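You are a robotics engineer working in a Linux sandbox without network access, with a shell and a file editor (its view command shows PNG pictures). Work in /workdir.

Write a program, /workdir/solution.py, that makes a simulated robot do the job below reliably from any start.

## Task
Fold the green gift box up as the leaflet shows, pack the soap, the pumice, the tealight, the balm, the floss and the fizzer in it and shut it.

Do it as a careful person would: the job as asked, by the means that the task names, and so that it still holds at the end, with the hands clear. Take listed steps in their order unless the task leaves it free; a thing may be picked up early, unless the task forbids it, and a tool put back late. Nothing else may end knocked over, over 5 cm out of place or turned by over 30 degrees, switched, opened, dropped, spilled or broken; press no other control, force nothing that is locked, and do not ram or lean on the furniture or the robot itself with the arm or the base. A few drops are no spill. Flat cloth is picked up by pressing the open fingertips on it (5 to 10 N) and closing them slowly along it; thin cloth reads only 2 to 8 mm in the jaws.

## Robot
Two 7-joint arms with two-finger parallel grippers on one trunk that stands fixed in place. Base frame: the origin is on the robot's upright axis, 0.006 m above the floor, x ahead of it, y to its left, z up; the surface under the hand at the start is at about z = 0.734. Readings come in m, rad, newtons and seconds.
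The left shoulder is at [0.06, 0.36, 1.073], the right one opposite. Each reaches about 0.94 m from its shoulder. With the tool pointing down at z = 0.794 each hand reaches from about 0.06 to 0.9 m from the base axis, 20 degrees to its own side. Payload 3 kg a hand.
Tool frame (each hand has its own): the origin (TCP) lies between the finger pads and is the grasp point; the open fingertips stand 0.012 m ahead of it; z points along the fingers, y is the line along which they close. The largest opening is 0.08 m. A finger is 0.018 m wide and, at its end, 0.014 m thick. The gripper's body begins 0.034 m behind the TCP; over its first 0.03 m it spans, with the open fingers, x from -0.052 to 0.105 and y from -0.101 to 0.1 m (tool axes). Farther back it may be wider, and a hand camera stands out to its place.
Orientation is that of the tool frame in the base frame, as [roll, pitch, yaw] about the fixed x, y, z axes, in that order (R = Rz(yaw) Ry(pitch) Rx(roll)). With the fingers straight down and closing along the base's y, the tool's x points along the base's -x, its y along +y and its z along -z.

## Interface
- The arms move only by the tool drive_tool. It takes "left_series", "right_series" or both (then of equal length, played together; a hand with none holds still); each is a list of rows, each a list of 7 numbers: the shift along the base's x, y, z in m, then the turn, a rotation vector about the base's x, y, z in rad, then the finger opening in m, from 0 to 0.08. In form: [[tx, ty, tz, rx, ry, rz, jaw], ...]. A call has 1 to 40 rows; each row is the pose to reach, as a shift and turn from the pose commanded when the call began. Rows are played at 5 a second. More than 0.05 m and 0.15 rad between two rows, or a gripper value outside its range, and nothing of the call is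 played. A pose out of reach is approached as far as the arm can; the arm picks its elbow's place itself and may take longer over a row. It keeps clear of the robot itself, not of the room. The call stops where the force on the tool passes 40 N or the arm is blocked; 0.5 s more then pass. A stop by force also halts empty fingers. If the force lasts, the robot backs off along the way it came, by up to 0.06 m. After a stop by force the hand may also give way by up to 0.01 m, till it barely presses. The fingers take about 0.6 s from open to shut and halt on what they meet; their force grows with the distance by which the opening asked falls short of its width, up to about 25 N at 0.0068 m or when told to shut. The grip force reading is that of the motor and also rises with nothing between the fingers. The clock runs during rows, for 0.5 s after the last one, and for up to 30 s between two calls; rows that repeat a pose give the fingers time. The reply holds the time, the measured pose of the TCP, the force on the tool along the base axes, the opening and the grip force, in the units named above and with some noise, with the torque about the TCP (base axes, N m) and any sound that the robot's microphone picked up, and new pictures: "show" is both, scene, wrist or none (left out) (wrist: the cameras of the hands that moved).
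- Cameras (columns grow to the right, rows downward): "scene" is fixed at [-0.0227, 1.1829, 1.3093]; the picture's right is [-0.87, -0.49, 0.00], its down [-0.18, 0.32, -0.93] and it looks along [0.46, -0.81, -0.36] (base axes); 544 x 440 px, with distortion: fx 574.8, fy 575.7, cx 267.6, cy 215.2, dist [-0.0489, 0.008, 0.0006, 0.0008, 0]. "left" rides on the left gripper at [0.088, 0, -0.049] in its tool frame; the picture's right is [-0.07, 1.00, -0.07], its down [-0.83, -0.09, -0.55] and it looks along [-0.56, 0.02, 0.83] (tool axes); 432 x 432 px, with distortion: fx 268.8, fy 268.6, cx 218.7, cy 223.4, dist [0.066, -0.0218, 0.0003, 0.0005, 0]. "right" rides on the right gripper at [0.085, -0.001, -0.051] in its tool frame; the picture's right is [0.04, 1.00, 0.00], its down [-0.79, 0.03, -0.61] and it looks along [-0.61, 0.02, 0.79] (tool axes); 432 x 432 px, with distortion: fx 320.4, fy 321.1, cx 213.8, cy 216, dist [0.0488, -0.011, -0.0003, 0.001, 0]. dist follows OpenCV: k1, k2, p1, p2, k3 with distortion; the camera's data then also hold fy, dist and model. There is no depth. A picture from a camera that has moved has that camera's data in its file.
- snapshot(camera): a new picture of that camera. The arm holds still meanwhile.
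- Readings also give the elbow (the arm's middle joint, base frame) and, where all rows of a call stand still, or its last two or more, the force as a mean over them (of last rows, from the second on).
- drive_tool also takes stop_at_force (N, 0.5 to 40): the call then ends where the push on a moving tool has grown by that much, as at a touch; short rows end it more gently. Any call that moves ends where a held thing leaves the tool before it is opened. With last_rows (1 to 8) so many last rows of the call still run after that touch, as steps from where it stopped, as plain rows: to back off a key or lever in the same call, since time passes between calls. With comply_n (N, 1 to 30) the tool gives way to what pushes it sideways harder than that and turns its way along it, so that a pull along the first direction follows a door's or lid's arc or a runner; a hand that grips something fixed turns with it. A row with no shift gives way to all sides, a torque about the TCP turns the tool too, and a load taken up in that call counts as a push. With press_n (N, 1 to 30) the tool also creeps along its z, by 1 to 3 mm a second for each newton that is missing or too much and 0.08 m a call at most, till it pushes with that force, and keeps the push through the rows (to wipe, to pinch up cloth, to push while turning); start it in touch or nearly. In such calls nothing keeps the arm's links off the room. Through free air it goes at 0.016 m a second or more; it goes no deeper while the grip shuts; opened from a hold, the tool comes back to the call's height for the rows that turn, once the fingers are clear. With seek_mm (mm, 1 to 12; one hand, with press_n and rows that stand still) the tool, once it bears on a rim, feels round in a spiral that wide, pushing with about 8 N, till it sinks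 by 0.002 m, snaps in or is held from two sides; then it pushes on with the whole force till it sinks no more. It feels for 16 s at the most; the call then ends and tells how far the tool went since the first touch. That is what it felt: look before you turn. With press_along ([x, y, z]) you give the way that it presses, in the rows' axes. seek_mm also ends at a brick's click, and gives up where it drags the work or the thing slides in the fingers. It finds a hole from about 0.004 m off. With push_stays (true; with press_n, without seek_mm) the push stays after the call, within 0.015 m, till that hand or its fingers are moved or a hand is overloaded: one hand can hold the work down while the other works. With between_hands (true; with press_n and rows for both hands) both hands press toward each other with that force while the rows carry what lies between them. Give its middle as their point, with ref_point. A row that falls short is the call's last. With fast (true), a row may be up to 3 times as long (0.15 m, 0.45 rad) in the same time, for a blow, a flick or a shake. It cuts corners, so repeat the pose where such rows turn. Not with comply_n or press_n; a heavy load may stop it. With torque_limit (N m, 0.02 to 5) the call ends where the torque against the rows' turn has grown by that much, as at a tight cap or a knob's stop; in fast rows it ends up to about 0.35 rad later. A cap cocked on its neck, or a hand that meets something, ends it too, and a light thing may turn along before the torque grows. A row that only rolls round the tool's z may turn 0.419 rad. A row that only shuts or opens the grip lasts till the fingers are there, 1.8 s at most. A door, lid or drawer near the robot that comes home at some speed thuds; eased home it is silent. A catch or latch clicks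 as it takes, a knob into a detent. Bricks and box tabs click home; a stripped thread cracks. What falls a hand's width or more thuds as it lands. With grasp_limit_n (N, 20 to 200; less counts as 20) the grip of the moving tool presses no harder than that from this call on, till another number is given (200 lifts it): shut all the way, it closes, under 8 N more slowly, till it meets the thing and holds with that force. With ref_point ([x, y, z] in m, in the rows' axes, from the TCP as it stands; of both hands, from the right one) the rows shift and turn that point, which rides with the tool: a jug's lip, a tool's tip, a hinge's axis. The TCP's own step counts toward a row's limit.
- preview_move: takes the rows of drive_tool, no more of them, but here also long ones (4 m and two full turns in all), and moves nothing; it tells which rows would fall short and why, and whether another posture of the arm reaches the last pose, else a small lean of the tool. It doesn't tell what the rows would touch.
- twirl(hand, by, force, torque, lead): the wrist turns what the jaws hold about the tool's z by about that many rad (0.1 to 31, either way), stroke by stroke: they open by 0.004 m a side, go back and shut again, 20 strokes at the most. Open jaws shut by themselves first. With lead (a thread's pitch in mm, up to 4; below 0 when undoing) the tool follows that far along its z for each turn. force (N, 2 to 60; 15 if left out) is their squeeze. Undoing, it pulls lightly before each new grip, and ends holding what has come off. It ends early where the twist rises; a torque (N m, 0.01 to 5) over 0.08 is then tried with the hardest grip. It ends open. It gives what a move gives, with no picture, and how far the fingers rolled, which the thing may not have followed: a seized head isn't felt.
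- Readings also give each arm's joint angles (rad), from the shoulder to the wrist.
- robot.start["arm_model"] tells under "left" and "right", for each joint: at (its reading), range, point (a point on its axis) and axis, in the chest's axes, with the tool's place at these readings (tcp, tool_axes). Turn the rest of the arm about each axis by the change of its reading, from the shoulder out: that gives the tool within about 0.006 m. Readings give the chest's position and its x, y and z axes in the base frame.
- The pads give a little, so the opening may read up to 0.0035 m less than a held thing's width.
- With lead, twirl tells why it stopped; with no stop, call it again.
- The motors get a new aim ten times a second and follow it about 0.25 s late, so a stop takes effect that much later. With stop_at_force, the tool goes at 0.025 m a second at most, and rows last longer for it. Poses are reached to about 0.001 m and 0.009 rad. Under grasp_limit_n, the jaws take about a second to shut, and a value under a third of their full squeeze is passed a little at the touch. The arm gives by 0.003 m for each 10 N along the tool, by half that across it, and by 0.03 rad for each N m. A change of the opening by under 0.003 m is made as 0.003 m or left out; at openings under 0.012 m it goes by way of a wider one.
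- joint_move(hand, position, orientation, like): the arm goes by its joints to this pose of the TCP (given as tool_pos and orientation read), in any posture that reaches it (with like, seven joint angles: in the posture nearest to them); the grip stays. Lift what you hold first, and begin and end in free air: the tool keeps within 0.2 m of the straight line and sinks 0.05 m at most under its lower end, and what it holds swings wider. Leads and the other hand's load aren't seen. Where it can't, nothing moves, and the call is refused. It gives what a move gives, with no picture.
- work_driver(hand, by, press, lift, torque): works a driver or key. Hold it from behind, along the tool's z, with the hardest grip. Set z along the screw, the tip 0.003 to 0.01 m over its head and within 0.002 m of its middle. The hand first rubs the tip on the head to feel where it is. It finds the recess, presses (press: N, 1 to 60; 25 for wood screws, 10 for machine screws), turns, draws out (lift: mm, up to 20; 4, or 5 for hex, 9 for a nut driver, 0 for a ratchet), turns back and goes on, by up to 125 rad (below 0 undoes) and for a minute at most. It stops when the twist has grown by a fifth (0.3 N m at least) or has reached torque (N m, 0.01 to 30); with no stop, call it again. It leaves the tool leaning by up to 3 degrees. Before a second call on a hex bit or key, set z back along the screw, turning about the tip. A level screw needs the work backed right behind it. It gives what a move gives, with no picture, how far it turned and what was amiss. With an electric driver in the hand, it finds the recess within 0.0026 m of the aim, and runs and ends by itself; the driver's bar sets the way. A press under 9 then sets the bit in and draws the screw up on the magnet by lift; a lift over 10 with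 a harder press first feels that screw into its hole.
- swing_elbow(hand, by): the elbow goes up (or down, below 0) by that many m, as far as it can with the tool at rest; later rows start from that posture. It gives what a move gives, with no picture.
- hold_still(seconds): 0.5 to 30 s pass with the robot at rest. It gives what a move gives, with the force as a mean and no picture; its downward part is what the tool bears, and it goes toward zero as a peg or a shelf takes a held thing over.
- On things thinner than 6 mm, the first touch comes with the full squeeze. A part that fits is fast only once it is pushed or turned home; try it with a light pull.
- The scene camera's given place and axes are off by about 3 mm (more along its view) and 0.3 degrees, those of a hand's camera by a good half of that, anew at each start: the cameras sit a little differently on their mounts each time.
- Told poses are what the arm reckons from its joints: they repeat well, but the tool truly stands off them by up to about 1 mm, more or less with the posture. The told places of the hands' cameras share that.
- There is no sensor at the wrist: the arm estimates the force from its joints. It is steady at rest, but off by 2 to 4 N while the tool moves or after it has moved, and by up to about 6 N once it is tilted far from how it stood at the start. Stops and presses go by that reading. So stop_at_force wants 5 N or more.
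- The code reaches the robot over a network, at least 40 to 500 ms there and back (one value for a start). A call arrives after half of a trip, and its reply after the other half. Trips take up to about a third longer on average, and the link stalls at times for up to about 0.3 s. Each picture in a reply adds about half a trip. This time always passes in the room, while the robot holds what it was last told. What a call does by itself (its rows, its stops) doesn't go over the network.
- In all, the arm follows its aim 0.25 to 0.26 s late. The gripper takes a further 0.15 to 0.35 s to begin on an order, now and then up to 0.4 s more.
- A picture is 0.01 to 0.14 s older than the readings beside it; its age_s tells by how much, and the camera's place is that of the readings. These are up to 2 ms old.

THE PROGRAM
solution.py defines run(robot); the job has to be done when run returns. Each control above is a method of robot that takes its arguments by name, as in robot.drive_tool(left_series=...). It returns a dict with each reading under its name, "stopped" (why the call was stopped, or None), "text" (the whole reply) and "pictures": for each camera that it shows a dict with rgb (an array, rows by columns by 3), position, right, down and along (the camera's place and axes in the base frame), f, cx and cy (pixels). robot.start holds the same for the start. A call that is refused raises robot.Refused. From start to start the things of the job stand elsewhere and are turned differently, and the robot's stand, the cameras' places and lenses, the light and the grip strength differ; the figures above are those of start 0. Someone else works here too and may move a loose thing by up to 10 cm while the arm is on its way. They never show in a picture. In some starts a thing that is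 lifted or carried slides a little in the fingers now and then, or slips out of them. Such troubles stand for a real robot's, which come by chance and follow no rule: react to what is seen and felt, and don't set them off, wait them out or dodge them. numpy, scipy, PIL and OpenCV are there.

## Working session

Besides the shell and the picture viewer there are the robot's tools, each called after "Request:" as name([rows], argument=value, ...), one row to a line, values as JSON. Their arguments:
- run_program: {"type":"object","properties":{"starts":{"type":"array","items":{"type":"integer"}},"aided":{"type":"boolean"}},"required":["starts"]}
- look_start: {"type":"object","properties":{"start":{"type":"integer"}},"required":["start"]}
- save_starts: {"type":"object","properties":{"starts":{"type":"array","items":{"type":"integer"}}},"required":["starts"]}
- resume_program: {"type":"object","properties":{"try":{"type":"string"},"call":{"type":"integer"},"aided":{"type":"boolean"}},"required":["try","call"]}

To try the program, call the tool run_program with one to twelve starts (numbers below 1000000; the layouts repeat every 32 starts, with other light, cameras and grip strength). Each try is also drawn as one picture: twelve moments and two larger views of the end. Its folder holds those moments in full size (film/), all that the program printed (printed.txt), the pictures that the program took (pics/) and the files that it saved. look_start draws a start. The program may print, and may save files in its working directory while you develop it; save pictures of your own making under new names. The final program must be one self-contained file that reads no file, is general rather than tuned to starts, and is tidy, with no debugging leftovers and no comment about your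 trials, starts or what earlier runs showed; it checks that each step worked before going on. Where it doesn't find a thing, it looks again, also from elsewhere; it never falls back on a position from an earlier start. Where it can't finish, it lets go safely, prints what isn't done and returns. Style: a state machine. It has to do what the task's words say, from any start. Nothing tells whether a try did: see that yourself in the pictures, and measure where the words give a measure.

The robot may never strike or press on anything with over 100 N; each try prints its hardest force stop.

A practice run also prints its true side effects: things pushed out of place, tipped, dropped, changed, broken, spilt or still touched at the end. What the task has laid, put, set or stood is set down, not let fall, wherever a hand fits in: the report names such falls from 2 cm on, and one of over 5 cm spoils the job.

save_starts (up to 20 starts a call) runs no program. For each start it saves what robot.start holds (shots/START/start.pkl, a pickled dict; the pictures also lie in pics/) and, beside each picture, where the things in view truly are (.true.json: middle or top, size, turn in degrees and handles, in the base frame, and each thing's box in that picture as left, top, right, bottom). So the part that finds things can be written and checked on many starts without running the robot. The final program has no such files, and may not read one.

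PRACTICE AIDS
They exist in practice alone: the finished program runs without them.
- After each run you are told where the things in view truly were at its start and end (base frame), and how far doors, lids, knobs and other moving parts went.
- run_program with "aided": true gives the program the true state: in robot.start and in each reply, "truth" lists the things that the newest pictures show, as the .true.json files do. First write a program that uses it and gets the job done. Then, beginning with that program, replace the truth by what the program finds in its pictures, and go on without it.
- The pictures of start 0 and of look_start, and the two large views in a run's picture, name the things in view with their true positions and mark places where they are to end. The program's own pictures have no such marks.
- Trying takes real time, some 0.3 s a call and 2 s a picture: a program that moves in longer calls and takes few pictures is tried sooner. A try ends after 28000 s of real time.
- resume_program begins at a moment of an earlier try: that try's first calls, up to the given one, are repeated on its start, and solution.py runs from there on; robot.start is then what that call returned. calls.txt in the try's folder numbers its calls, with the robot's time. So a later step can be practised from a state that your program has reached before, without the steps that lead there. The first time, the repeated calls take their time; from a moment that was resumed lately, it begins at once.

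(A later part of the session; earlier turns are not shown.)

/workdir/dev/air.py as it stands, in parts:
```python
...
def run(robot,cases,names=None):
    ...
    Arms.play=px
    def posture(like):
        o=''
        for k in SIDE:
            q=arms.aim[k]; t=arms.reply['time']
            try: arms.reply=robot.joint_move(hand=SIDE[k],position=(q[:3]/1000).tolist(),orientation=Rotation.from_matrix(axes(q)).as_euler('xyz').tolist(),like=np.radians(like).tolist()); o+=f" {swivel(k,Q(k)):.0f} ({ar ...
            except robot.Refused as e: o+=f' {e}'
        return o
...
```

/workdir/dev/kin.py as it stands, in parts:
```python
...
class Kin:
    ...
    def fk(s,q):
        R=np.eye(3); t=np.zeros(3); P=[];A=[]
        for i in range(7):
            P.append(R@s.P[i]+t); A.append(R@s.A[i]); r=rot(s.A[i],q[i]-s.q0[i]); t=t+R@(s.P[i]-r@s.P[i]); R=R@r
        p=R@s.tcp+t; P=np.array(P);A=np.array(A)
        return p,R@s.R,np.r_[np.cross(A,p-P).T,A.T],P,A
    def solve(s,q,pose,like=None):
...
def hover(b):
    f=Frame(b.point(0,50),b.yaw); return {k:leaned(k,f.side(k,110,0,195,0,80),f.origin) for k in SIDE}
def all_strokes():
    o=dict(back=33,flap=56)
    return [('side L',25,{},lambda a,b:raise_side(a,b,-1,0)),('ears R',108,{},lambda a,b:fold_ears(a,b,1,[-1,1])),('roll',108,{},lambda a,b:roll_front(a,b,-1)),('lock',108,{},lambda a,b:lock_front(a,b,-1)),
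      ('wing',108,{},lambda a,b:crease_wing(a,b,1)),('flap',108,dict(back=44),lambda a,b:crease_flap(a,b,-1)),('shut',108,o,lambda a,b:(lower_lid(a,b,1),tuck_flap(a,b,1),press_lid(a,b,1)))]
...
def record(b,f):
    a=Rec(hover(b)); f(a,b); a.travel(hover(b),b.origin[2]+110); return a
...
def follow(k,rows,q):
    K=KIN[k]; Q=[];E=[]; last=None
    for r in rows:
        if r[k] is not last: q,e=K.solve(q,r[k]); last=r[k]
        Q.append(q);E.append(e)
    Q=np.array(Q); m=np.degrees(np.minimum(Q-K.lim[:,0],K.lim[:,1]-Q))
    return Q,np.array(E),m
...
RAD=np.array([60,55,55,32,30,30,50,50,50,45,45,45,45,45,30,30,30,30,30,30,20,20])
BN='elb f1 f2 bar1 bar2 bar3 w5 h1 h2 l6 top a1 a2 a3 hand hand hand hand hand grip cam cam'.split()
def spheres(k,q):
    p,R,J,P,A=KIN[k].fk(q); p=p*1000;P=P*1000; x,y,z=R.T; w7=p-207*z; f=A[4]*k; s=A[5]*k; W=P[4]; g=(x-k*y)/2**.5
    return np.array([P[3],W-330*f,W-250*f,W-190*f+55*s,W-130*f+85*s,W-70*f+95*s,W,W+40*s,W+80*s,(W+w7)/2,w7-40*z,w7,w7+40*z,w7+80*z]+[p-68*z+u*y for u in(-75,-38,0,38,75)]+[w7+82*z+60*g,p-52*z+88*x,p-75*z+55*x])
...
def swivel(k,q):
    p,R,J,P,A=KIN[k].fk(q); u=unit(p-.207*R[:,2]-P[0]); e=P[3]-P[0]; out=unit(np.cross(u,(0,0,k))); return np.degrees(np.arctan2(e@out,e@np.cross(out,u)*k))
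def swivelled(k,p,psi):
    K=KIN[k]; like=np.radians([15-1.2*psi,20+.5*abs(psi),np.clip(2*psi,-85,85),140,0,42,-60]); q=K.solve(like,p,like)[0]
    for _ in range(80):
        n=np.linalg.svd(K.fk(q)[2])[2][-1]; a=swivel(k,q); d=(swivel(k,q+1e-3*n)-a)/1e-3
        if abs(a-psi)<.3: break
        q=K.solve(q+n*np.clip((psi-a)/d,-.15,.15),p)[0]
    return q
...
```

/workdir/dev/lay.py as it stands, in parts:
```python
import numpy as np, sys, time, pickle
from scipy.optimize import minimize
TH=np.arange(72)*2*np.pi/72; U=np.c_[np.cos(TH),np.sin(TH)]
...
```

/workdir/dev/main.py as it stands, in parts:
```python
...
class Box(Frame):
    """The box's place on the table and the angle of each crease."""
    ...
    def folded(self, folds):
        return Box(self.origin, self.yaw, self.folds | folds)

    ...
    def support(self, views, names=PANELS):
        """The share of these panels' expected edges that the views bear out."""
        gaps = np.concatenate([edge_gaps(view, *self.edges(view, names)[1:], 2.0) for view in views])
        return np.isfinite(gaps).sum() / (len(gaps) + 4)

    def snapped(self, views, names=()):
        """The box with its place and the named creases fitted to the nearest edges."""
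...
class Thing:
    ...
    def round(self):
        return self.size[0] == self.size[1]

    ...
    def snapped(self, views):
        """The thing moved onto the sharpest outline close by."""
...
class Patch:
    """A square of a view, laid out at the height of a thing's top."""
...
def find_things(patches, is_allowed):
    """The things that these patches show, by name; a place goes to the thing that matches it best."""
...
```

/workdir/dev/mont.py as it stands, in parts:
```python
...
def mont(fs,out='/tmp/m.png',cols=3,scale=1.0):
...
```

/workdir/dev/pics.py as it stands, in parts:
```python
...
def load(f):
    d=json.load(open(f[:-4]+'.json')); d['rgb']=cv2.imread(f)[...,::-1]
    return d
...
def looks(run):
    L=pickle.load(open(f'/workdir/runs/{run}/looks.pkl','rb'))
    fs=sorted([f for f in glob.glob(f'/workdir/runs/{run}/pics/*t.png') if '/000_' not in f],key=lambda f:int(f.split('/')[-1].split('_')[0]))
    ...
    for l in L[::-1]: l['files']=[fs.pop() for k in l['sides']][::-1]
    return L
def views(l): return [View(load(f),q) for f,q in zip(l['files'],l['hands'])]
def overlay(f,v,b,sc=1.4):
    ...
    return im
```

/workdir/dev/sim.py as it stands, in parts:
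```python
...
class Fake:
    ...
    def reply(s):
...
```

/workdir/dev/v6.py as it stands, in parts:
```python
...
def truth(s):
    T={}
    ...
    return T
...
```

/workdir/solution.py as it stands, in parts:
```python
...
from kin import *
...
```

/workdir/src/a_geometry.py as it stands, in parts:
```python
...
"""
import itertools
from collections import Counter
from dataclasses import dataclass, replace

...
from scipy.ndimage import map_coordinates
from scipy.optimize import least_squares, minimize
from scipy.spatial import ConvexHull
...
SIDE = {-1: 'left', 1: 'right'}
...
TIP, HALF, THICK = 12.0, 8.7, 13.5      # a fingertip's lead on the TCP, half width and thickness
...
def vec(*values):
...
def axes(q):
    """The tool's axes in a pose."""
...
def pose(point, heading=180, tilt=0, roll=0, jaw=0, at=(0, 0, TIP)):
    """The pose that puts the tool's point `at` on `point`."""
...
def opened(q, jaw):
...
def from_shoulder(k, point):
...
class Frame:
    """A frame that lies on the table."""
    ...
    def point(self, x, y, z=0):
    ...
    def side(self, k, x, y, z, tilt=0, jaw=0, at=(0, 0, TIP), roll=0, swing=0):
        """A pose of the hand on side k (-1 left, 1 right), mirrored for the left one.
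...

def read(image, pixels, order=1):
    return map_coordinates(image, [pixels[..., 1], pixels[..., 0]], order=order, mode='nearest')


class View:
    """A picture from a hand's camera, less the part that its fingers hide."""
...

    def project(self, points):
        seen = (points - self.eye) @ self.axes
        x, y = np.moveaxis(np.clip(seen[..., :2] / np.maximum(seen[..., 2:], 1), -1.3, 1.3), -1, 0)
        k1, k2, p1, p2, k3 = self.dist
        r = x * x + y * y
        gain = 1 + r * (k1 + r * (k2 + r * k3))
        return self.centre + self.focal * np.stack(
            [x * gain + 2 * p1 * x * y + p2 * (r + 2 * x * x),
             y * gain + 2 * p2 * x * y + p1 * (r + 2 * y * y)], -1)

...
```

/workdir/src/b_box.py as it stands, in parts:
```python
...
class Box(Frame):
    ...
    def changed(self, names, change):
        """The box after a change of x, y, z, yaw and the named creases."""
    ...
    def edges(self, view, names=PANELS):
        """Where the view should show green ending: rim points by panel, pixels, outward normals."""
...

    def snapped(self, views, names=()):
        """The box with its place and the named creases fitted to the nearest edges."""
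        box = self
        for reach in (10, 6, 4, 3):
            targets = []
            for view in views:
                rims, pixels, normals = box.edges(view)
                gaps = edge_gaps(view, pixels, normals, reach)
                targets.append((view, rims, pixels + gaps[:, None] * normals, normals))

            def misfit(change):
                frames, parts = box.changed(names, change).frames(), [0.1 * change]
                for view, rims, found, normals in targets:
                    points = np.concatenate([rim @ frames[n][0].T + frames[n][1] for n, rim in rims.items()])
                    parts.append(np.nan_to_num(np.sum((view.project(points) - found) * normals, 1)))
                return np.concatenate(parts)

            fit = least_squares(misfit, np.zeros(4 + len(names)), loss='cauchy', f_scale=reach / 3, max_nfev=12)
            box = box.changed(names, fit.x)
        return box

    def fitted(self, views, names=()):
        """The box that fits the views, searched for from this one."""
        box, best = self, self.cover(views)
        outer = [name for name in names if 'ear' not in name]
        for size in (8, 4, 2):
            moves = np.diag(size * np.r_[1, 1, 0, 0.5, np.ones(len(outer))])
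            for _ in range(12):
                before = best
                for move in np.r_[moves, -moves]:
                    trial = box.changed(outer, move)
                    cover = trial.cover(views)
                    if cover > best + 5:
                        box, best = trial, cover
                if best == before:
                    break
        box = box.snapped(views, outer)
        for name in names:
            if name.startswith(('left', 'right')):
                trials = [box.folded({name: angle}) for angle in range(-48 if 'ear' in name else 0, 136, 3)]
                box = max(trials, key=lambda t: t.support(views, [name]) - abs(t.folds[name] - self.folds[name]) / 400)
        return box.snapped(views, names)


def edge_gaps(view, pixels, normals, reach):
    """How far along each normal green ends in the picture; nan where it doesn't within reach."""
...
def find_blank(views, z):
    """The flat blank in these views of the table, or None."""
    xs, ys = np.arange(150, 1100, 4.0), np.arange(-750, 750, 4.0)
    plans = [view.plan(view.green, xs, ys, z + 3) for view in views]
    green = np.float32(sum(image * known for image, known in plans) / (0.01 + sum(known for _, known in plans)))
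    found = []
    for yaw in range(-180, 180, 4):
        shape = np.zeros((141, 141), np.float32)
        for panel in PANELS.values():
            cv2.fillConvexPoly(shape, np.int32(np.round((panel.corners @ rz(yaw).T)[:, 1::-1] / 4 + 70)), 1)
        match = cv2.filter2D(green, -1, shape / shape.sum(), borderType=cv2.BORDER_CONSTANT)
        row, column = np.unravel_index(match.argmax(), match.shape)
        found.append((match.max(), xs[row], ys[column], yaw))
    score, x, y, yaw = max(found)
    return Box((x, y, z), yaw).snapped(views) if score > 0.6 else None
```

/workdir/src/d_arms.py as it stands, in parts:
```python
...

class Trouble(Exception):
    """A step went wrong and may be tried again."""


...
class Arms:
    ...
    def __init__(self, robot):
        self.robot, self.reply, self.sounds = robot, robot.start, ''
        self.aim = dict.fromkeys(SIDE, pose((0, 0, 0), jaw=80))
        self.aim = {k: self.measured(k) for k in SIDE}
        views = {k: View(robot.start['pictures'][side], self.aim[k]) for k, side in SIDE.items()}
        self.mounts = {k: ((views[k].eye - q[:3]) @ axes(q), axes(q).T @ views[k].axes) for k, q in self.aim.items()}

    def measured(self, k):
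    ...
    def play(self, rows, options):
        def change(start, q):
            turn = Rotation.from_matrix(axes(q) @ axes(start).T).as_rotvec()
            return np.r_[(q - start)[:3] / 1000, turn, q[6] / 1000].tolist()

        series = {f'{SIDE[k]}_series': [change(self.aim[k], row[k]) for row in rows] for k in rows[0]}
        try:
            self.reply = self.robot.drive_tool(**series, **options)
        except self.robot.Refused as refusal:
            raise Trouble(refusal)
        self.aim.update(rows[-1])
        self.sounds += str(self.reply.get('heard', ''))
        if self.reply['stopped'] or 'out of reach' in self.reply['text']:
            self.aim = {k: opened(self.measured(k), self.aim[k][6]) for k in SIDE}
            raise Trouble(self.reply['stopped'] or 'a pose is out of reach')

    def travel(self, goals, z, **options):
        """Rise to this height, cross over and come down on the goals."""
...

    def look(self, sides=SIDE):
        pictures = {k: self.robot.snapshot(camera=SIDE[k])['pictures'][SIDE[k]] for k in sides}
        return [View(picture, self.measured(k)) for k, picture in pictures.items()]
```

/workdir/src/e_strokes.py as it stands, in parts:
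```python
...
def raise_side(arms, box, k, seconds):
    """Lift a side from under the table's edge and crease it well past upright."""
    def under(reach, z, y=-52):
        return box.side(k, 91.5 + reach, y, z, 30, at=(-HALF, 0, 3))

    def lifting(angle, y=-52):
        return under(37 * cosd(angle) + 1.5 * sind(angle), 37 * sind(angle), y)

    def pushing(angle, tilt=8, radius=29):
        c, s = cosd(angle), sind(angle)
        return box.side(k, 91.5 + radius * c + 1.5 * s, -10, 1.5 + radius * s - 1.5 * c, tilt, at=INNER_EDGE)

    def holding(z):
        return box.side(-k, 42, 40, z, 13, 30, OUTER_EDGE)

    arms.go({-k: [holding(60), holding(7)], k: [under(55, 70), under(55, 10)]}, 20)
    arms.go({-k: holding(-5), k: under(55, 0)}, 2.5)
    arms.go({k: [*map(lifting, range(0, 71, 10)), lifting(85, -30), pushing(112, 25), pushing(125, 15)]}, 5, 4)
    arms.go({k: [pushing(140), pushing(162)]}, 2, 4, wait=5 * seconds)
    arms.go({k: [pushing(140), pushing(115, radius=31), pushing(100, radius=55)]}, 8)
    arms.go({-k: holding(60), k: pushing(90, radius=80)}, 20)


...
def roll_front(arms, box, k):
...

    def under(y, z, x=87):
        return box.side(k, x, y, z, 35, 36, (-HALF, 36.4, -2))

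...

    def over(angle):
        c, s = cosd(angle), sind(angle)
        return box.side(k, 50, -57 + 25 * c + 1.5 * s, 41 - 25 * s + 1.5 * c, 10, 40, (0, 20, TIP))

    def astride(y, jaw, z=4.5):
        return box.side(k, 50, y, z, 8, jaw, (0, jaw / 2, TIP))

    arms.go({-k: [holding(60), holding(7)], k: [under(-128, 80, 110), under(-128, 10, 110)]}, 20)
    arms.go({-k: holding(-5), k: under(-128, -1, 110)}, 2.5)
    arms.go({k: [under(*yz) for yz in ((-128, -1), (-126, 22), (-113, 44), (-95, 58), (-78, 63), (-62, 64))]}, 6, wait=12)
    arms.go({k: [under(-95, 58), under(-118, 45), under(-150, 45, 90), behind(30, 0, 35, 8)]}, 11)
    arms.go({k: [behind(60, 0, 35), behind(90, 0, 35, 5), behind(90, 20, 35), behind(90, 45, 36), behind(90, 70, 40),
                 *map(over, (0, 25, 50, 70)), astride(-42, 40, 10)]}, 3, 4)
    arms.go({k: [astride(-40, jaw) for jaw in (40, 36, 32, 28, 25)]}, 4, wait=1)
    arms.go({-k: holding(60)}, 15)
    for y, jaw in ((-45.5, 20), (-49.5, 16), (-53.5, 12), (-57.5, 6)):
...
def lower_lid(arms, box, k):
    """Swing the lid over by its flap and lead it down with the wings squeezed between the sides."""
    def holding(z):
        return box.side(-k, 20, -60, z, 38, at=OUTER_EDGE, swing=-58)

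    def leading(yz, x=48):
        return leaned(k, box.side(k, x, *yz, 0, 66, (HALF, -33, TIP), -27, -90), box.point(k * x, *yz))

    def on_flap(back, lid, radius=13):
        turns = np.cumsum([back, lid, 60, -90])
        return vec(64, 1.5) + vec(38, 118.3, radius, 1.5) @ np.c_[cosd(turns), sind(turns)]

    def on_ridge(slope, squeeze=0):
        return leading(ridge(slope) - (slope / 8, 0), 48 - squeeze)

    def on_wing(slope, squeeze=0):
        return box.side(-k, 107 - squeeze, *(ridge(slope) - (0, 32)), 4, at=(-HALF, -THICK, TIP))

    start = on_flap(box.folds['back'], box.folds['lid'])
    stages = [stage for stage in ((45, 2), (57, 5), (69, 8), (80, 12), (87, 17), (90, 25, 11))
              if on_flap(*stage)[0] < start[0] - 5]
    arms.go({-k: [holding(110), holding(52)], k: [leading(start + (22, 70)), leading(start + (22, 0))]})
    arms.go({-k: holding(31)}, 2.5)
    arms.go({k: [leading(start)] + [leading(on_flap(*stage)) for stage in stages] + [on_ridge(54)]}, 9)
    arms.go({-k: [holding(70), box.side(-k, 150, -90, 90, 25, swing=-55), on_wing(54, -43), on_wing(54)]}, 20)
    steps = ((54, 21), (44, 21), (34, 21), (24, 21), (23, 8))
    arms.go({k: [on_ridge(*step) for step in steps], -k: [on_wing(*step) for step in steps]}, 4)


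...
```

```bash
cd /workdir && python - <<'E'
s=open('src/d_arms.py').read()
s=s.replace('''class Trouble(Exception):''','''# Joint angles with the hand 420 and 670 from the shoulder. Wide elbows keep the wrists apart and off their
# straight position while both hands work on the box; with the elbows up, a hand turns and reaches farthest.
ELBOWS_WIDE = vec(-63, 55, 101, 145, -61, 67, -11), vec(-31, 57, 72, 94, -56, 73, -38)
ELBOWS_UP = vec(25, -12, 10, 150, 0, 40, -55), vec(18, 28, 5, 98, 0, 54, -65)


class Trouble(Exception):''',1)
s=s.replace('''    def look(self, sides=SIDE):''','''    def settle(self, goals, z, postures):
        """Travel to goals that lie in free air, and there take up these postures."""
        with suppress(Trouble):
            self.travel(goals, z)
        for k, q in goals.items():
            like = postures[0] + (postures[1] - postures[0]) * (np.linalg.norm(from_shoulder(k, q)) - 420) / 250
            off = np.degrees(self.reply[f'{SIDE[k]}_joint angles']) - like
            if abs(off[1]) > 8 or np.abs(off).max() > 30 or not np.allclose(self.aim[k][:6], q[:6]):
                turn = Rotation.from_matrix(axes(q)).as_euler('xyz')
                self.order('joint_move', {k: opened(q, self.aim[k][6])}, hand=SIDE[k], position=(q[:3] / 1000).tolist(),
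                           orientation=turn.tolist(), like=np.radians(like).tolist())

    def look(self, sides=SIDE):''',1)
a=s.index("        try:\n            self.reply = self.robot.drive_tool"); b=s.index("        self.sounds +=")
s=s[:a]+'''        self.order('drive_tool', rows[-1], **series, **options)

    def order(self, control, goals, **arguments):
        try:
            self.reply = getattr(self.robot, control)(**arguments)
        except self.robot.Refused as refusal:
            raise Trouble(refusal) from None
        self.aim.update(goals)
'''+s[b:]
open('src/d_arms.py','w').write(s)
s=open('src/a_geometry.py').read()
s=s.replace("from dataclasses","from contextlib import suppress\nfrom dataclasses")
open('src/a_geometry.py','w').write(s)
s=open('src/e_strokes.py').read()
s=s.replace('''    def under(reach, z, y=-52):
        return box.side(k, 91.5 + reach, y, z, 30, at=(-HALF, 0, 3))''','''    def under(reach, z, y=-52, tilt=30):
        return box.side(k, 91.5 + reach, y, z, tilt, at=(-HALF, 0, 3))''')
s=s.replace("k: [under(55, 70), under(55, 10)]}, 20)","k: [under(50, 60, tilt=12), under(50, 10)]}, 20)").replace("k: under(55, 0)}","k: under(50, 0)}")
s=s.replace('''    def under(y, z, x=87):
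        return box.side(k, x, y, z, 35, 36,''','''    def under(y, z, x=87, tilt=35):
        return box.side(k, x, y, z, tilt, 36,''')
s=s.replace("[under(-128, 80, 110), under","[under(-128, 80, 110, 15), under")
open('src/e_strokes.py','w').write(s)
s=open('dev/air.py').read()
a=s.index("    def posture"); 
s=s[:a]+'''    for ex,yaw,z in cases:
        E=Frame((ex,0,z),-90+yaw)
        for name,depth,folds,f in all_strokes():
            if names and name not in names: continue
            d=depth if depth<50 else np.interp(ex,(460,500),(108,85)); b=Box(E.point(np.clip(410-ex,0,80)*(name in('roll','lock')),d),E.yaw).folded(folds)
            arms.settle(hover(b),z+110,ELBOWS_WIDE)
            print(ex,yaw,name,*[round(swivel(k,Q(k))) for k in SIDE]); f(arms,b)
    arms.settle(hover(b),900,ELBOWS_UP)
'''
open('dev/air.py','w').write(s)
E
dev/mk; printf "import sys; sys.path.insert(0,'/workdir/dev')\nimport air\ndef run(robot): air.run(robot,[(325,6,756),(330,-6,756)])\n" > solution.py
```

```text
(no output)
```

Request:
run_program(starts=[14], aided=true)

```text
start 14: the program ran to its end; ended at 513 s after 178 calls; force stops 0; side effects: none; picture: runs/053_start14/film.png
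truly, at the start (base frame, m): green gift box middle [0.658, 0.029, 0.742], turned 91.0 degrees; soap middle [0.807, -0.185, 0.75], turned -36.0 degrees; green gift box inside top [0.656, 0.029, 0.744], turned 91.0 degrees; pumice middle [0.647, 0.226, 0.75], turned -170.0 degrees; tealight middle [0.692, -0.32, 0.749], turned 51.0 degrees; balm middle [0.565, 0.241, 0.75], turned 11.0 degrees; floss middle [0.776, 0.305, 0.749], turned 130.0 degrees; fizzer middle [0.673, -0.192, 0.75], turned -7.0 degrees; green gift box right lid wing middle [0.493, 0.127, 0.742], turned to 0.0 degrees (shut 90.0, open 0.0); green gift box right back ear middle [0.574, 0.138, 0.742], turned to 0.0 degrees (shut 90.0, open 0.0); green gift box right side middle [0.656, 0.139, 0.742], turned to -0.0 degrees (shut 90.0, open 0.0); green gift box lid middle [0.496, 0.027, 0.742], turned to -0.0 degrees (shut 90.0, open 0.0); green gift box left back ear middle [0.577, -0.083, 0.742], turned to 0.0 degrees (shut 90.0, open 0.0); green gift box left side middle [0.659, -0.082, 0.742], turned to 0.0 degrees (shut 90.0, open 0.0); green gift box back wall middle [0.574, 0.028, 0.742], turned to -0.0 degrees (shut 90.0, open 0.0); green gift box lid flap middle [0.423, 0.026, 0.742], turned to -0.0 degrees (shut 90.0, open 0.0)
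truly, at the end (base frame, m): green gift box middle [0.658, 0.029, 0.742], turned 91.0 degrees; soap middle [0.807, -0.185, 0.75], turned -36.0 degrees; green gift box inside top [0.656, 0.029, 0.744], turned 91.0 degrees; pumice middle [0.647, 0.226, 0.75], turned -170.0 degrees; tealight middle [0.692, -0.32, 0.749], turned 51.0 degrees; balm middle [0.565, 0.241, 0.75], turned 11.0 degrees; floss middle [0.776, 0.305, 0.749], turned 130.0 degrees; fizzer middle [0.673, -0.192, 0.75], turned -7.0 degrees; green gift box right lid wing middle [0.493, 0.127, 0.742], turned to 0.0 degrees (shut 90.0, open 0.0); green gift box left lid wing middle [0.495, -0.074, 0.742], turned to 0.0 degrees (shut 90.0, open 0.0); green gift box lid middle [0.496, 0.027, 0.742], turned to -0.0 degrees (shut 90.0, open 0.0); green gift box right back ear middle [0.574, 0.138, 0.742], turned to 0.0 degrees (shut 90.0, open 0.0); green gift box back wall middle [0.574, 0.028, 0.742], turned to -0.0 degrees (shut 90.0, open 0.0); green gift box lid flap middle [0.423, 0.026, 0.742], turned to -0.0 degrees (shut 90.0, open 0.0); green gift box left back ear middle [0.577, -0.083, 0.742], turned to 0.0 degrees (shut 90.0, open 0.0); green gift box right side middle [0.656, 0.139, 0.742], turned to -0.0 degrees (shut 90.0, open 0.0)
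truly, parts that move: green gift box right lid wing turns from 90 (shut) to 0 (open) degrees: 0 at the start, 0 to 0 on the way, 0 at the end; green gift box right back ear turns from 90 (shut) to 0 (open) degrees: 0 at the start, 0 to 0 on the way, 0 at the end; green gift box right side turns from 90 (shut) to 0 (open) degrees: -0 at the start, -0 to -0 on the way, -0 at the end; green gift box lid turns from 90 (shut) to 0 (open) degrees: -0 at the start, -0 to -0 on the way, -0 at the end; green gift box left back ear turns from 90 (shut) to 0 (open) degrees: 0 at the start, 0 to 0 on the way, 0 at the end; green gift box left side turns from 90 (shut) to 0 (open) degrees: 0 at the start, 0 to 0 on the way, 0 at the end; green gift box back wall turns from 90 (shut) to 0 (open) degrees: -0 at the start, -0 to -0 on the way, -0 at the end; green gift box lid flap turns from 90 (shut) to 0 (open) degrees: -0 at the start, -0 to -0 on the way, -0 at the end
```

```bash
cd /workdir && dev/l
```

```text
== 053_start14/
325 6 side L 53 54
   nudge raise_side:15 -1 [  -1  -95   69    4  257   19 -168] [ -68  -28  120  164  127   46 -150]
325 6 ears R 54 55
325 6 roll 53 60
325 6 lock 56 59
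325 6 wing 56 58
325 6 flap 55 57
325 6 shut 52 57
   nudge lower_lid:21 -1 [-5 11  3  1 -2  8 -8] [ -38   56   74  151 -132   56  109]
   !! lower_lid:24 a pose is out of reach (row 7: the arm would meet the robot's body; short by 0.01 m and 0.017 rad)
right_tool_pos
   nudge lower_lid:24 -1 [ -3   3   0  19 -53  -3 100] [ -63   54   84  164 -122   49   93]
330 -6 side L 52 46
   nudge raise_side:15 -1 [ 40 -31 -19   9  70 -42 -45] [-28  36  35 166 -38 -17 -58]
330 -6 ears R 57 53
   nudge fold_ears:10 1 [  9 -39   2   6  46 -34 -28] [-60  12  83 168 -40   8 -21]
   nudge fold_ears:13 1 [ -3   1   1  -2 -10   1   8] [  4  16  16 162 -62  -3  -2]
330 -6 roll 57 69
330 -6 lock 61 67
330 -6 wing 61 54
330 -6 flap 60 59
330 -6 shut 58 59
```

```bash
cd /workdir/dev && cat >> kin.py <<'E'
def own(k,q):
    p,R,J,P,A=KIN[k].fk(q); P=P*1000; S=spheres(k,q)[2:]; up=A[2]*k
    B=np.array([P[0],P[0]+70*A[1]*k,P[0]-70*A[1]*k,P[0]-(0,0,100),P[0]-(0,0,200),P[0]-(0,0,290),P[0]+100*up]); r=np.array([60,60,60,60,65,80,60])
    D=np.linalg.norm(S[:,None]-B,axis=2)-RAD[2:,None]-r; i,j=np.unravel_index(D.argmin(),D.shape)
    pl=np.hypot(np.maximum(S[:,0]-160,0),np.maximum(S[:,2]-740,0))-RAD[2:]
    return round(D.min()),BN[i+2],j,round(pl.min()),BN[pl.argmin()+2]
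E
cat > k8.py <<'E'
from kin import *
S={s[0]:s for s in all_strokes()}
for name,k,ex,yaw,z,lat,note in (('side L',-1,325,6,756,0,'N'),('side L',-1,330,-6,756,0,'N'),('ears R',1,330,-6,756,0,'N'),('ears R',1,328,0,790,0,'N'),('ears R',1,325,6,756,0,'ok'),('shut',-1,325,6,756,0,'FAIL'),('shut',-1,328,0,790,0,'N'),('shut',-1,330,-6,756,0,'ok'),('roll',-1,325,6,756,80,'ok'),('roll',-1,330,-6,756,80,'ok')):
    _,depth,folds,f=S[name]; E=Frame((ex,0,z),-90+yaw); b=Box(E.point(lat,depth),E.yaw).folded(folds); a=record(b,f); Q=follow(k,a.rows,swivelled(k,a.rows[0][k],54))[0]
    O=[own(k,q) for q in Q]; i=np.argmin([o[0] for o in O]); j=Q[:,3].argmax()
    print(note,name,ex,yaw,O[i],a.tags[i],'plat',min(o[3:] for o in O),np.degrees(Q[j]).round())
print(own(-1,np.radians([-76,67,55,169,-124,31,6])),own(-1,np.radians([-63,54,84,164,-122,49,93])),own(1,np.radians([-60,12,83,168,-40,8,-21])),own(1,np.radians([-77,29,96,165,-56,26,-18])))
E
python k8.py
```

```text
N side L 325 6 (-11, 'bar3', np.int64(1), 138, 'hand') raise_side:15 plat (55, 'hand') [-69.  55.  76. 167. -97.  41.  13.]
N side L 330 -6 (12, 'bar3', np.int64(1), 137, 'hand') raise_side:15 plat (83, 'hand') [-69.  57.  76. 162. -90.  42.  -8.]
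N ears R 330 -6 (7, 'bar3', np.int64(1), 149, 'hand') fold_ears:10 plat (104, 'hand') [-69.  53.  81. 163. -86.  44.   6.]
N ears R 328 0 (12, 'bar3', np.int64(1), 185, 'hand') fold_ears:10 plat (137, 'hand') [-74.  55.  90. 162. -77.  49.  -6.]
ok ears R 325 6 (30, 'bar3', np.int64(1), 163, 'hand') fold_ears:10 plat (115, 'hand') [-67.  54.  80. 158. -82.  45. -11.]
FAIL shut 325 6 (-4, 'bar3', np.int64(1), 127, 'cam') lower_lid:24 plat (109, 'cam') [ -77.   33.   93.  167. -115.   28.   92.]
N shut 328 0 (-14, 'bar3', np.int64(1), 169, 'cam') lower_lid:24 plat (134, 'cam') [ -89.   29.  104.  167. -102.   19.   75.]
ok shut 330 -6 (30, 'bar3', np.int64(1), 198, 'cam') lower_lid:24 plat (128, 'cam') [ -70.   31.   82.  160. -115.   18.   77.]
ok roll 325 6 (46, 'bar3', np.int64(1), 130, 'hand') roll_front:20 plat (39, 'hand') [-41.  52.  76. 156. -94.  37.  31.]
ok roll 330 -6 (45, 'bar3', np.int64(1), 134, 'hand') roll_front:20 plat (48, 'hand') [-45.  53.  75. 156. -89.  36.  11.]
(12, 'h2', np.int64(4), 79, 'cam') (27, 'bar3', np.int64(1), 123, 'cam') (29, 'bar3', np.int64(1), 152, 'hand') (26, 'bar3', np.int64(1), 184, 'hand')
```

```bash
cd /workdir && sed -i 's/box.side(-k, 150, -90, 90, 25, swing=-55)/box.side(-k, 145, -58, 85, 12, swing=-28)/' src/e_strokes.py && dev/mk && cd dev && cat > k9.py <<'E'
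from kin import *
S={s[0]:s for s in all_strokes()}
for name,k in (('side L',-1),('ears R',1),('roll',-1),('shut',-1),('shut',1),('wing',1)):
  _,depth,folds,f=S[name]; o=[]
  for ex in (325,350,375,400):
    for yaw in (-7,7):
      for lat in range(0,161,20):
        E=Frame((ex,0,745),-90-k*yaw); b=Box(E.point(-k*lat,depth),E.yaw).folded(folds); a=record(b,f); Q=follow(k,a.rows,swivelled(k,a.rows[0][k],54))[0]
        if min(own(k,q)[0] for q in Q[np.argsort(-Q[:,3])[:12]])>=35: break
      o.append(f'{ex},{yaw}: {lat} d{np.linalg.norm(from_shoulder(k,E.point(k*(240-lat),-30))):.0f};')
  print(name,k,*o)
E
python k9.py
```

```text
side L -1 325,-7: 40 d304; 325,7: 60 d282; 350,-7: 0 d313; 350,7: 40 d288; 375,-7: 0 d336; 375,7: 20 d296; 400,-7: 0 d359; 400,7: 0 d308;
ears R 1 325,-7: 0 d290; 325,7: 60 d282; 350,-7: 0 d313; 350,7: 20 d275; 375,-7: 0 d336; 375,7: 0 d285; 400,-7: 0 d359; 400,7: 0 d308;
roll -1 325,-7: 60 d313; 325,7: 60 d282; 350,-7: 40 d325; 350,7: 40 d288; 375,-7: 20 d341; 375,7: 20 d296; 400,-7: 0 d359; 400,7: 0 d308;
shut -1 325,-7: 0 d290; 325,7: 40 d268; 350,-7: 0 d313; 350,7: 0 d263; 375,-7: 0 d336; 375,7: 0 d285; 400,-7: 0 d359; 400,7: 0 d308;
shut 1 325,-7: 0 d290; 325,7: 0 d241; 350,-7: 0 d313; 350,7: 0 d263; 375,-7: 0 d336; 375,7: 0 d285; 400,-7: 0 d359; 400,7: 0 d308;
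wing 1 325,-7: 0 d290; 325,7: 0 d241; 350,-7: 0 d313; 350,7: 0 d263; 375,-7: 0 d336; 375,7: 0 d285; 400,-7: 0 d359; 400,7: 0 d308;
```

```bash
cd /workdir/dev && cat > v9.py <<'E'
from pics import *; from mont import mont; from v6 import truth
print({tuple(truth(s)['box']['size']) for s in range(32)})
L=[l for l in looks('048_start2') if l['by']=='see_box']; ims=[]
for l in (L[0],L[-1]):
    V=views(l); t=l['T']['box']; b=Box(np.array(t['centre'])*1000-(0,0,1.5),t['yaw'])
    for f,v in zip(l['files'],V):
        c=b.snapped([v]); print(c.origin-b.origin,c.yaw-b.yaw,c.support([v])); ims.append(overlay(f,v,c,1.5))
mont(ims[:2],cols=2)
E
python v9.py
```

```text
{(0.183, 0.128, 0.003)}
[-2. -1. -3.] -0.27389469638789876 0.8118279569892473
[-1. -4. -1.] 0.0029612360092556855 0.8091603053435115
[-1. -0. -4.] -0.8842361013843885 0.8087855297157622
[-1. -3. -1.] -0.5174139156534068 0.7893401015228426
```

View /tmp/m.png

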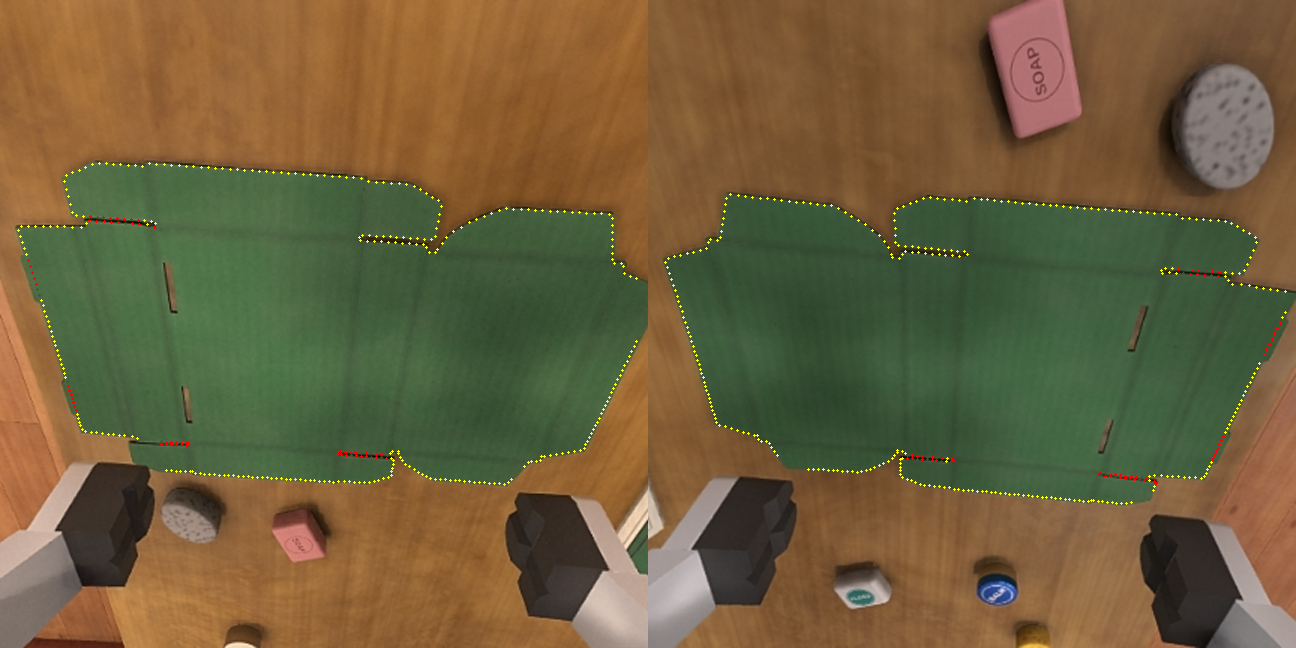

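```bash
cd /workdir && python - <<'E'
s=open('src/a_geometry.py').read()
s=s.replace("import itertools\n","import copy\nimport itertools\n")
s=s.replace('''    def project(self, points):''','''    def corrected(self, error):
        """The view with its camera shifted (three lengths) and turned (three angles) in its own axes."""
        view = copy.copy(self)
        view.eye = self.eye + self.axes @ error[:3]
        view.axes = self.axes @ Rotation.from_rotvec(error[3:], degrees=True).as_matrix()
        return view

    def project(self, points):''',1)
open('src/a_geometry.py','w').write(s)
s=open('src/b_box.py').read()
a=s.index("    def snapped(self"); b=s.index("    def fitted(self")
s=s[:a]+'''    def matches(self, view, reach):
        """Rim points by panel, the pixels at which the view shows them, and the edges' normals."""
        rims, pixels, normals = self.edges(view)
        return rims, pixels + edge_gaps(view, pixels, normals, reach)[:, None] * normals, normals

    def misfit(self, views, matches):
        frames, parts = self.frames(), []
        for view, (rims, found, normals) in zip(views, matches):
            points = np.concatenate([rim @ frames[name][0].T + frames[name][1] for name, rim in rims.items()])
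            parts.append(np.nan_to_num(np.sum((view.project(points) - found) * normals, 1)))
        return np.concatenate(parts)

    def snapped(self, views, names=(), rises=False):
        """The box with its place and the named creases fitted to the nearest edges."""
        box, free = self, np.r_[1, 1, rises, np.ones(1 + len(names))]
        for reach in (10, 6, 4, 3):
            matches = [box.matches(view, reach) for view in views]
            fit = least_squares(lambda by: np.r_[0.1 * by, box.changed(names, by * free).misfit(views, matches)],
                                0 * free, loss='cauchy', f_scale=reach / 3, max_nfev=12)
            box = box.changed(names, fit.x * free)
        return box

'''+s[b:]
s=s.replace("Box((x, y, z), yaw).snapped(views) if","Box((x, y, z), yaw).snapped(views, rises=True) if")
s+='''def camera_errors(blank, views):
    """How far each hand's camera is off its told place, from views (left, right, left ...) of the flat blank."""
    spread, guess = np.r_[np.tile([2, 2, 3, 0.2, 0.2, 0.2], 2), 50, 50, 0.2, 10], np.zeros(16)

    def scene(guess):
        errors = np.split(guess * spread, [6, 12])
        return blank.changed((), errors[2]), [view.corrected(errors[i % 2]) for i, view in enumerate(views)]

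    def misfit(guess):
        box, corrected = scene(guess)
        return np.r_[np.tile(guess / 4, 16), box.misfit(corrected, matches)]

    for reach in (12, 7, 4, 2.5):
        box, corrected = scene(guess)
        matches = [box.matches(view, reach) for view in corrected]
        guess = least_squares(misfit, guess, loss='cauchy', f_scale=reach / 3, max_nfev=12).x
    return dict(zip(SIDE, np.split(guess * spread, [6, 12])))


'''
open('src/b_box.py','w').write(s)
s=open('src/d_arms.py').read()
s=s.replace("        self.aim = dict.fromkeys(SIDE, pose((0, 0, 0), jaw=80))\n","        self.camera_errors = dict.fromkeys(SIDE, np.zeros(6))\n        self.aim = dict.fromkeys(SIDE, pose((0, 0, 0), jaw=80))\n")
s=s.replace("[View(picture, self.measured(k)) for k, picture in pictures.items()]","[View(pictures[k], self.measured(k)).corrected(self.camera_errors[k]) for k in sides]")
open('src/d_arms.py','w').write(s)
E
dev/mk; cd dev; cat > v10.py <<'E'
from pics import *
np.set_printoptions(precision=2)
for run in ('048_start2','047_start2'):
  L=looks(run); S=[l for l in L if l['by']=='survey'][:4]; H=[l for l in L if l['by']=='see_box']
  V=sum([views(l) for l in S+H[:1]],[]); t0=time.time(); E=camera_errors(H[0]['box'],V); print(E,time.time()-t0)
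  for l in (H[0],H[-1]):
    W=[v.corrected(E[k]) for k,v in zip(SIDE,views(l))]; b=l['box'].snapped(W); t=l['T']['box']; print(b.origin-np.array(t['centre'])*1000,b.yaw,b.support(W))
  for l in L:
    if l['by']=='look_down':
        n=l['thing']; v=views(l)[0].corrected(E[l['sides'][0]]); p=np.array(l['T'][n]['centre'])*1000; p[2]=l['table']
        g=find_things([Patch(v,p,100)],lambda P:P[...,0]>0)[n].snapped([v]); print(n,(g.place-p)[:2],g.size-np.array(l['T'][n]['size'])*1000)
E
python v10.py
```

```text
{-1: array([ 0.29, -1.76,  0.65, -0.12,  0.03, -0.22]), 1: array([ 0.28,  0.51,  4.57, -0.08, -0.01,  0.04])} 0.9846618175506592
[-3.21  0.41 -1.9 ] -90.95282710591182 0.3575268817204301
[-3.22  1.15 -1.9 ] -91.7048297039488 0.32100396301188905
pumice [-0.82 -0.84] [-2.07 -1.73  0.3 ]
balm [0.17 0.05] [-1.3 -1.3 -0.7]
soap [-1.25 -1.47] [-1.71 -1.48  0.  ]
floss [-0.33  0.44] [-2.13 -2.04  0.2 ]
{-1: array([ 0.23, -2.02,  0.91, -0.15, -0.  , -0.22]), 1: array([ 0.72,  0.59,  4.63, -0.05, -0.06, -0.  ])} 1.0548746585845947
[-3.56  0.47 -1.95] -91.1052212594017 0.3554054054054054
[-3.41  0.99 -1.95] -91.90783313655281 0.3211009174311927
pumice [-1.22 -0.74] [-2.   -1.68  0.3 ]
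balm [-0.37  0.25] [-1.3 -1.3 -0.7]
soap [-1.49 -1.46] [-1.64 -1.43  0.  ]
floss [-0.63  0.56] [-2.23 -2.13  0.2 ]
```

```bash
cd /workdir/dev; cat > v11.py <<'E'
from pics import *
np.set_printoptions(precision=1)
L=looks('048_start2'); S=[l for l in L if l['by']=='survey'][:4]; H=[l for l in L if l['by']=='see_box']
t=H[0]['T']['box']; b=Box((565,-50,742.4),-91)
for l in S+H[:2]+[l for l in L if l['by'] in('look_down',)]:
    for k,v,f in zip(l['sides'],views(l),l['files']):
        n=len(b.edges(v)[1])
        if n>100: c=b.snapped([v],rises=True).snapped([v],rises=True); print(l['by'],f[-13:],n,v.eye,c.origin-b.origin,round(c.yaw-b.yaw,2),round(c.support([v]),2),load(f).get('age_s'))
print(H[0]['box'].origin,H[0]['box'].yaw)
E
python v11.py
```

```text
survey /010_left.png 179 [ 599.6  160.1 1146. ] [-0.5 -0.7 -5.8] -0.22 0.92 0.034
survey 011_right.png 295 [ 600.5 -160.1 1145.9] [-3.7 -0.7 -0.8] 0.03 0.91 0.042
survey /014_left.png 177 [ 451.4  159.3 1146.1] [-1.2 -1.7 -5. ] -0.24 0.8 0.053
survey 015_right.png 270 [ 450.3 -160.5 1145.8] [-2.4 -0.4 -0.5] -0.03 0.8 0.027
see_box /026_left.png 358 [ 613.8  145.2 1001.9] [-1.8 -0.8 -3.4] -0.27 0.81 0.025
see_box 027_right.png 387 [ 609.4 -254.3 1003.1] [-1.2 -3.6 -0.9] 0.0 0.81 0.047
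see_box /043_left.png 355 [ 615.5  143.8 1003.1] [-1.7 -1.  -3.1] -0.27 0.84 0.039
see_box 044_right.png 387 [ 609.8 -255.7 1002.8] [-1.2 -3.7 -1. ] -0.01 0.8 0.038
look_down 029_right.png 126 [ 495.7 -225.   956.7] [-0.2 -4.   1.8] -0.06 0.78 0.047
look_down 064_right.png 135 [ 591.5 -249.5  956.7] [-0.6 -3.6  0.4] -0.09 0.86 0.042
[562.3 -50.3 742.1] -91.07455307571533
```

```bash
cd /workdir && python - <<'E'
s=open('src/a_geometry.py').read()
s=s.replace("from scipy.optimize import least_squares, minimize","from scipy.optimize import minimize")
s=s.replace('''def read(image, pixels''','''def robust_step(misfit, guess, spread, noise):
    """A better guess, with little heed to misfits beyond the noise; `spread` is how far it is apt to lie from 0."""
    now = misfit(guess)
    slopes = np.column_stack([misfit(guess + nudge) - now for nudge in 0.01 * np.eye(len(guess))]) / 0.01
    step, prior = np.zeros(len(guess)), (3 / spread) ** 2
    for scale in noise * np.geomspace(3, 1, 12):
        weighted = slopes.T / (1 + ((now + slopes @ step) / scale) ** 2)
        step = -np.linalg.solve(weighted @ slopes + np.diag(prior), weighted @ now + prior * guess)
    return guess + step


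def read(image, pixels''',1)
open('src/a_geometry.py','w').write(s)
s=open('src/b_box.py').read()
a=s.index("    def snapped(self"); b=s.index("    def fitted(self")
s=s[:a]+'''    def snapped(self, views, names=(), z_spread=0.01):
        """The box with its place and the named creases fitted to the nearest edges."""
        spread = np.r_[30, 30, z_spread, np.full(1 + len(names), 30)]
        change = np.zeros(len(spread))
        for reach in (10, 6, 4, 3):
            matches = [self.changed(names, change).matches(view, reach) for view in views]
            change = robust_step(lambda by: self.changed(names, by).misfit(views, matches), change, spread, reach / 4)
        return self.changed(names, change)

'''+s[b:]
s=s.replace("rises=True","z_spread=30")
a=s.index("def camera_errors")
s=s[:a]+'''def camera_errors(blank, views):
    """How far each hand's camera is off its told place, from views (left, right, left ...) of the flat blank."""
    def scene(guess):
        errors = np.split(guess, [6, 12])
        return blank.changed((), errors[2]), [view.corrected(errors[i % 2]) for i, view in enumerate(views)]

    spread = np.r_[np.tile([2, 2, 3, 0.2, 0.2, 0.2], 2), 30, 30, 0.2, 30]
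    guess = np.zeros(len(spread))
    for reach in (12, 7, 4, 3):
        box, corrected = scene(guess)
        matches = [box.matches(view, reach) for view in corrected]
        guess = robust_step(lambda by: Box.misfit(*scene(by), matches), guess, spread, reach / 4)
    return dict(zip(SIDE, np.split(guess, [6, 12])))


'''
open('src/b_box.py','w').write(s)
E
dev/mk; cd dev; python v10.py
```

```text
{-1: array([ 0.12,  1.13, -2.89, -0.02,  0.03, -0.12]), 1: array([-0.19,  2.37,  0.76, -0.05,  0.01,  0.04])} 0.39395904541015625
[-1.31 -0.66 -1.9 ] -91.08783128706435 0.8160315374507228
[-0.87 -0.15 -1.9 ] -91.65677425178649 0.8064516129032258
pumice [-0.53  0.24] [-0.8  -0.89  0.3 ]
balm [ 0.16 -1.74] [-0.89 -0.89 -0.7 ]
soap [-0.93 -0.35] [-0.65 -0.76  0.  ]
floss [-0.23 -1.35] [-1.24 -1.27  0.2 ]
{-1: array([-0.05,  1.05, -2.73, -0.03,  0.01, -0.13]), 1: array([ 0.05,  2.35,  0.8 , -0.04, -0.02,  0.  ])} 0.3949756622314453
[-1.42 -0.79 -1.95] -91.07722030891148 0.8137384412153237
[-1.56 -0.46 -1.95] -91.81983841665277 0.8020565552699229
pumice [-0.76  0.26] [-0.75 -0.85  0.3 ]
balm [-0.35 -1.66] [-0.83 -0.83 -0.7 ]
soap [-1.05 -0.43] [-0.58 -0.72  0.  ]
floss [-0.57 -1.34] [-1.24 -1.27  0.2 ]
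```

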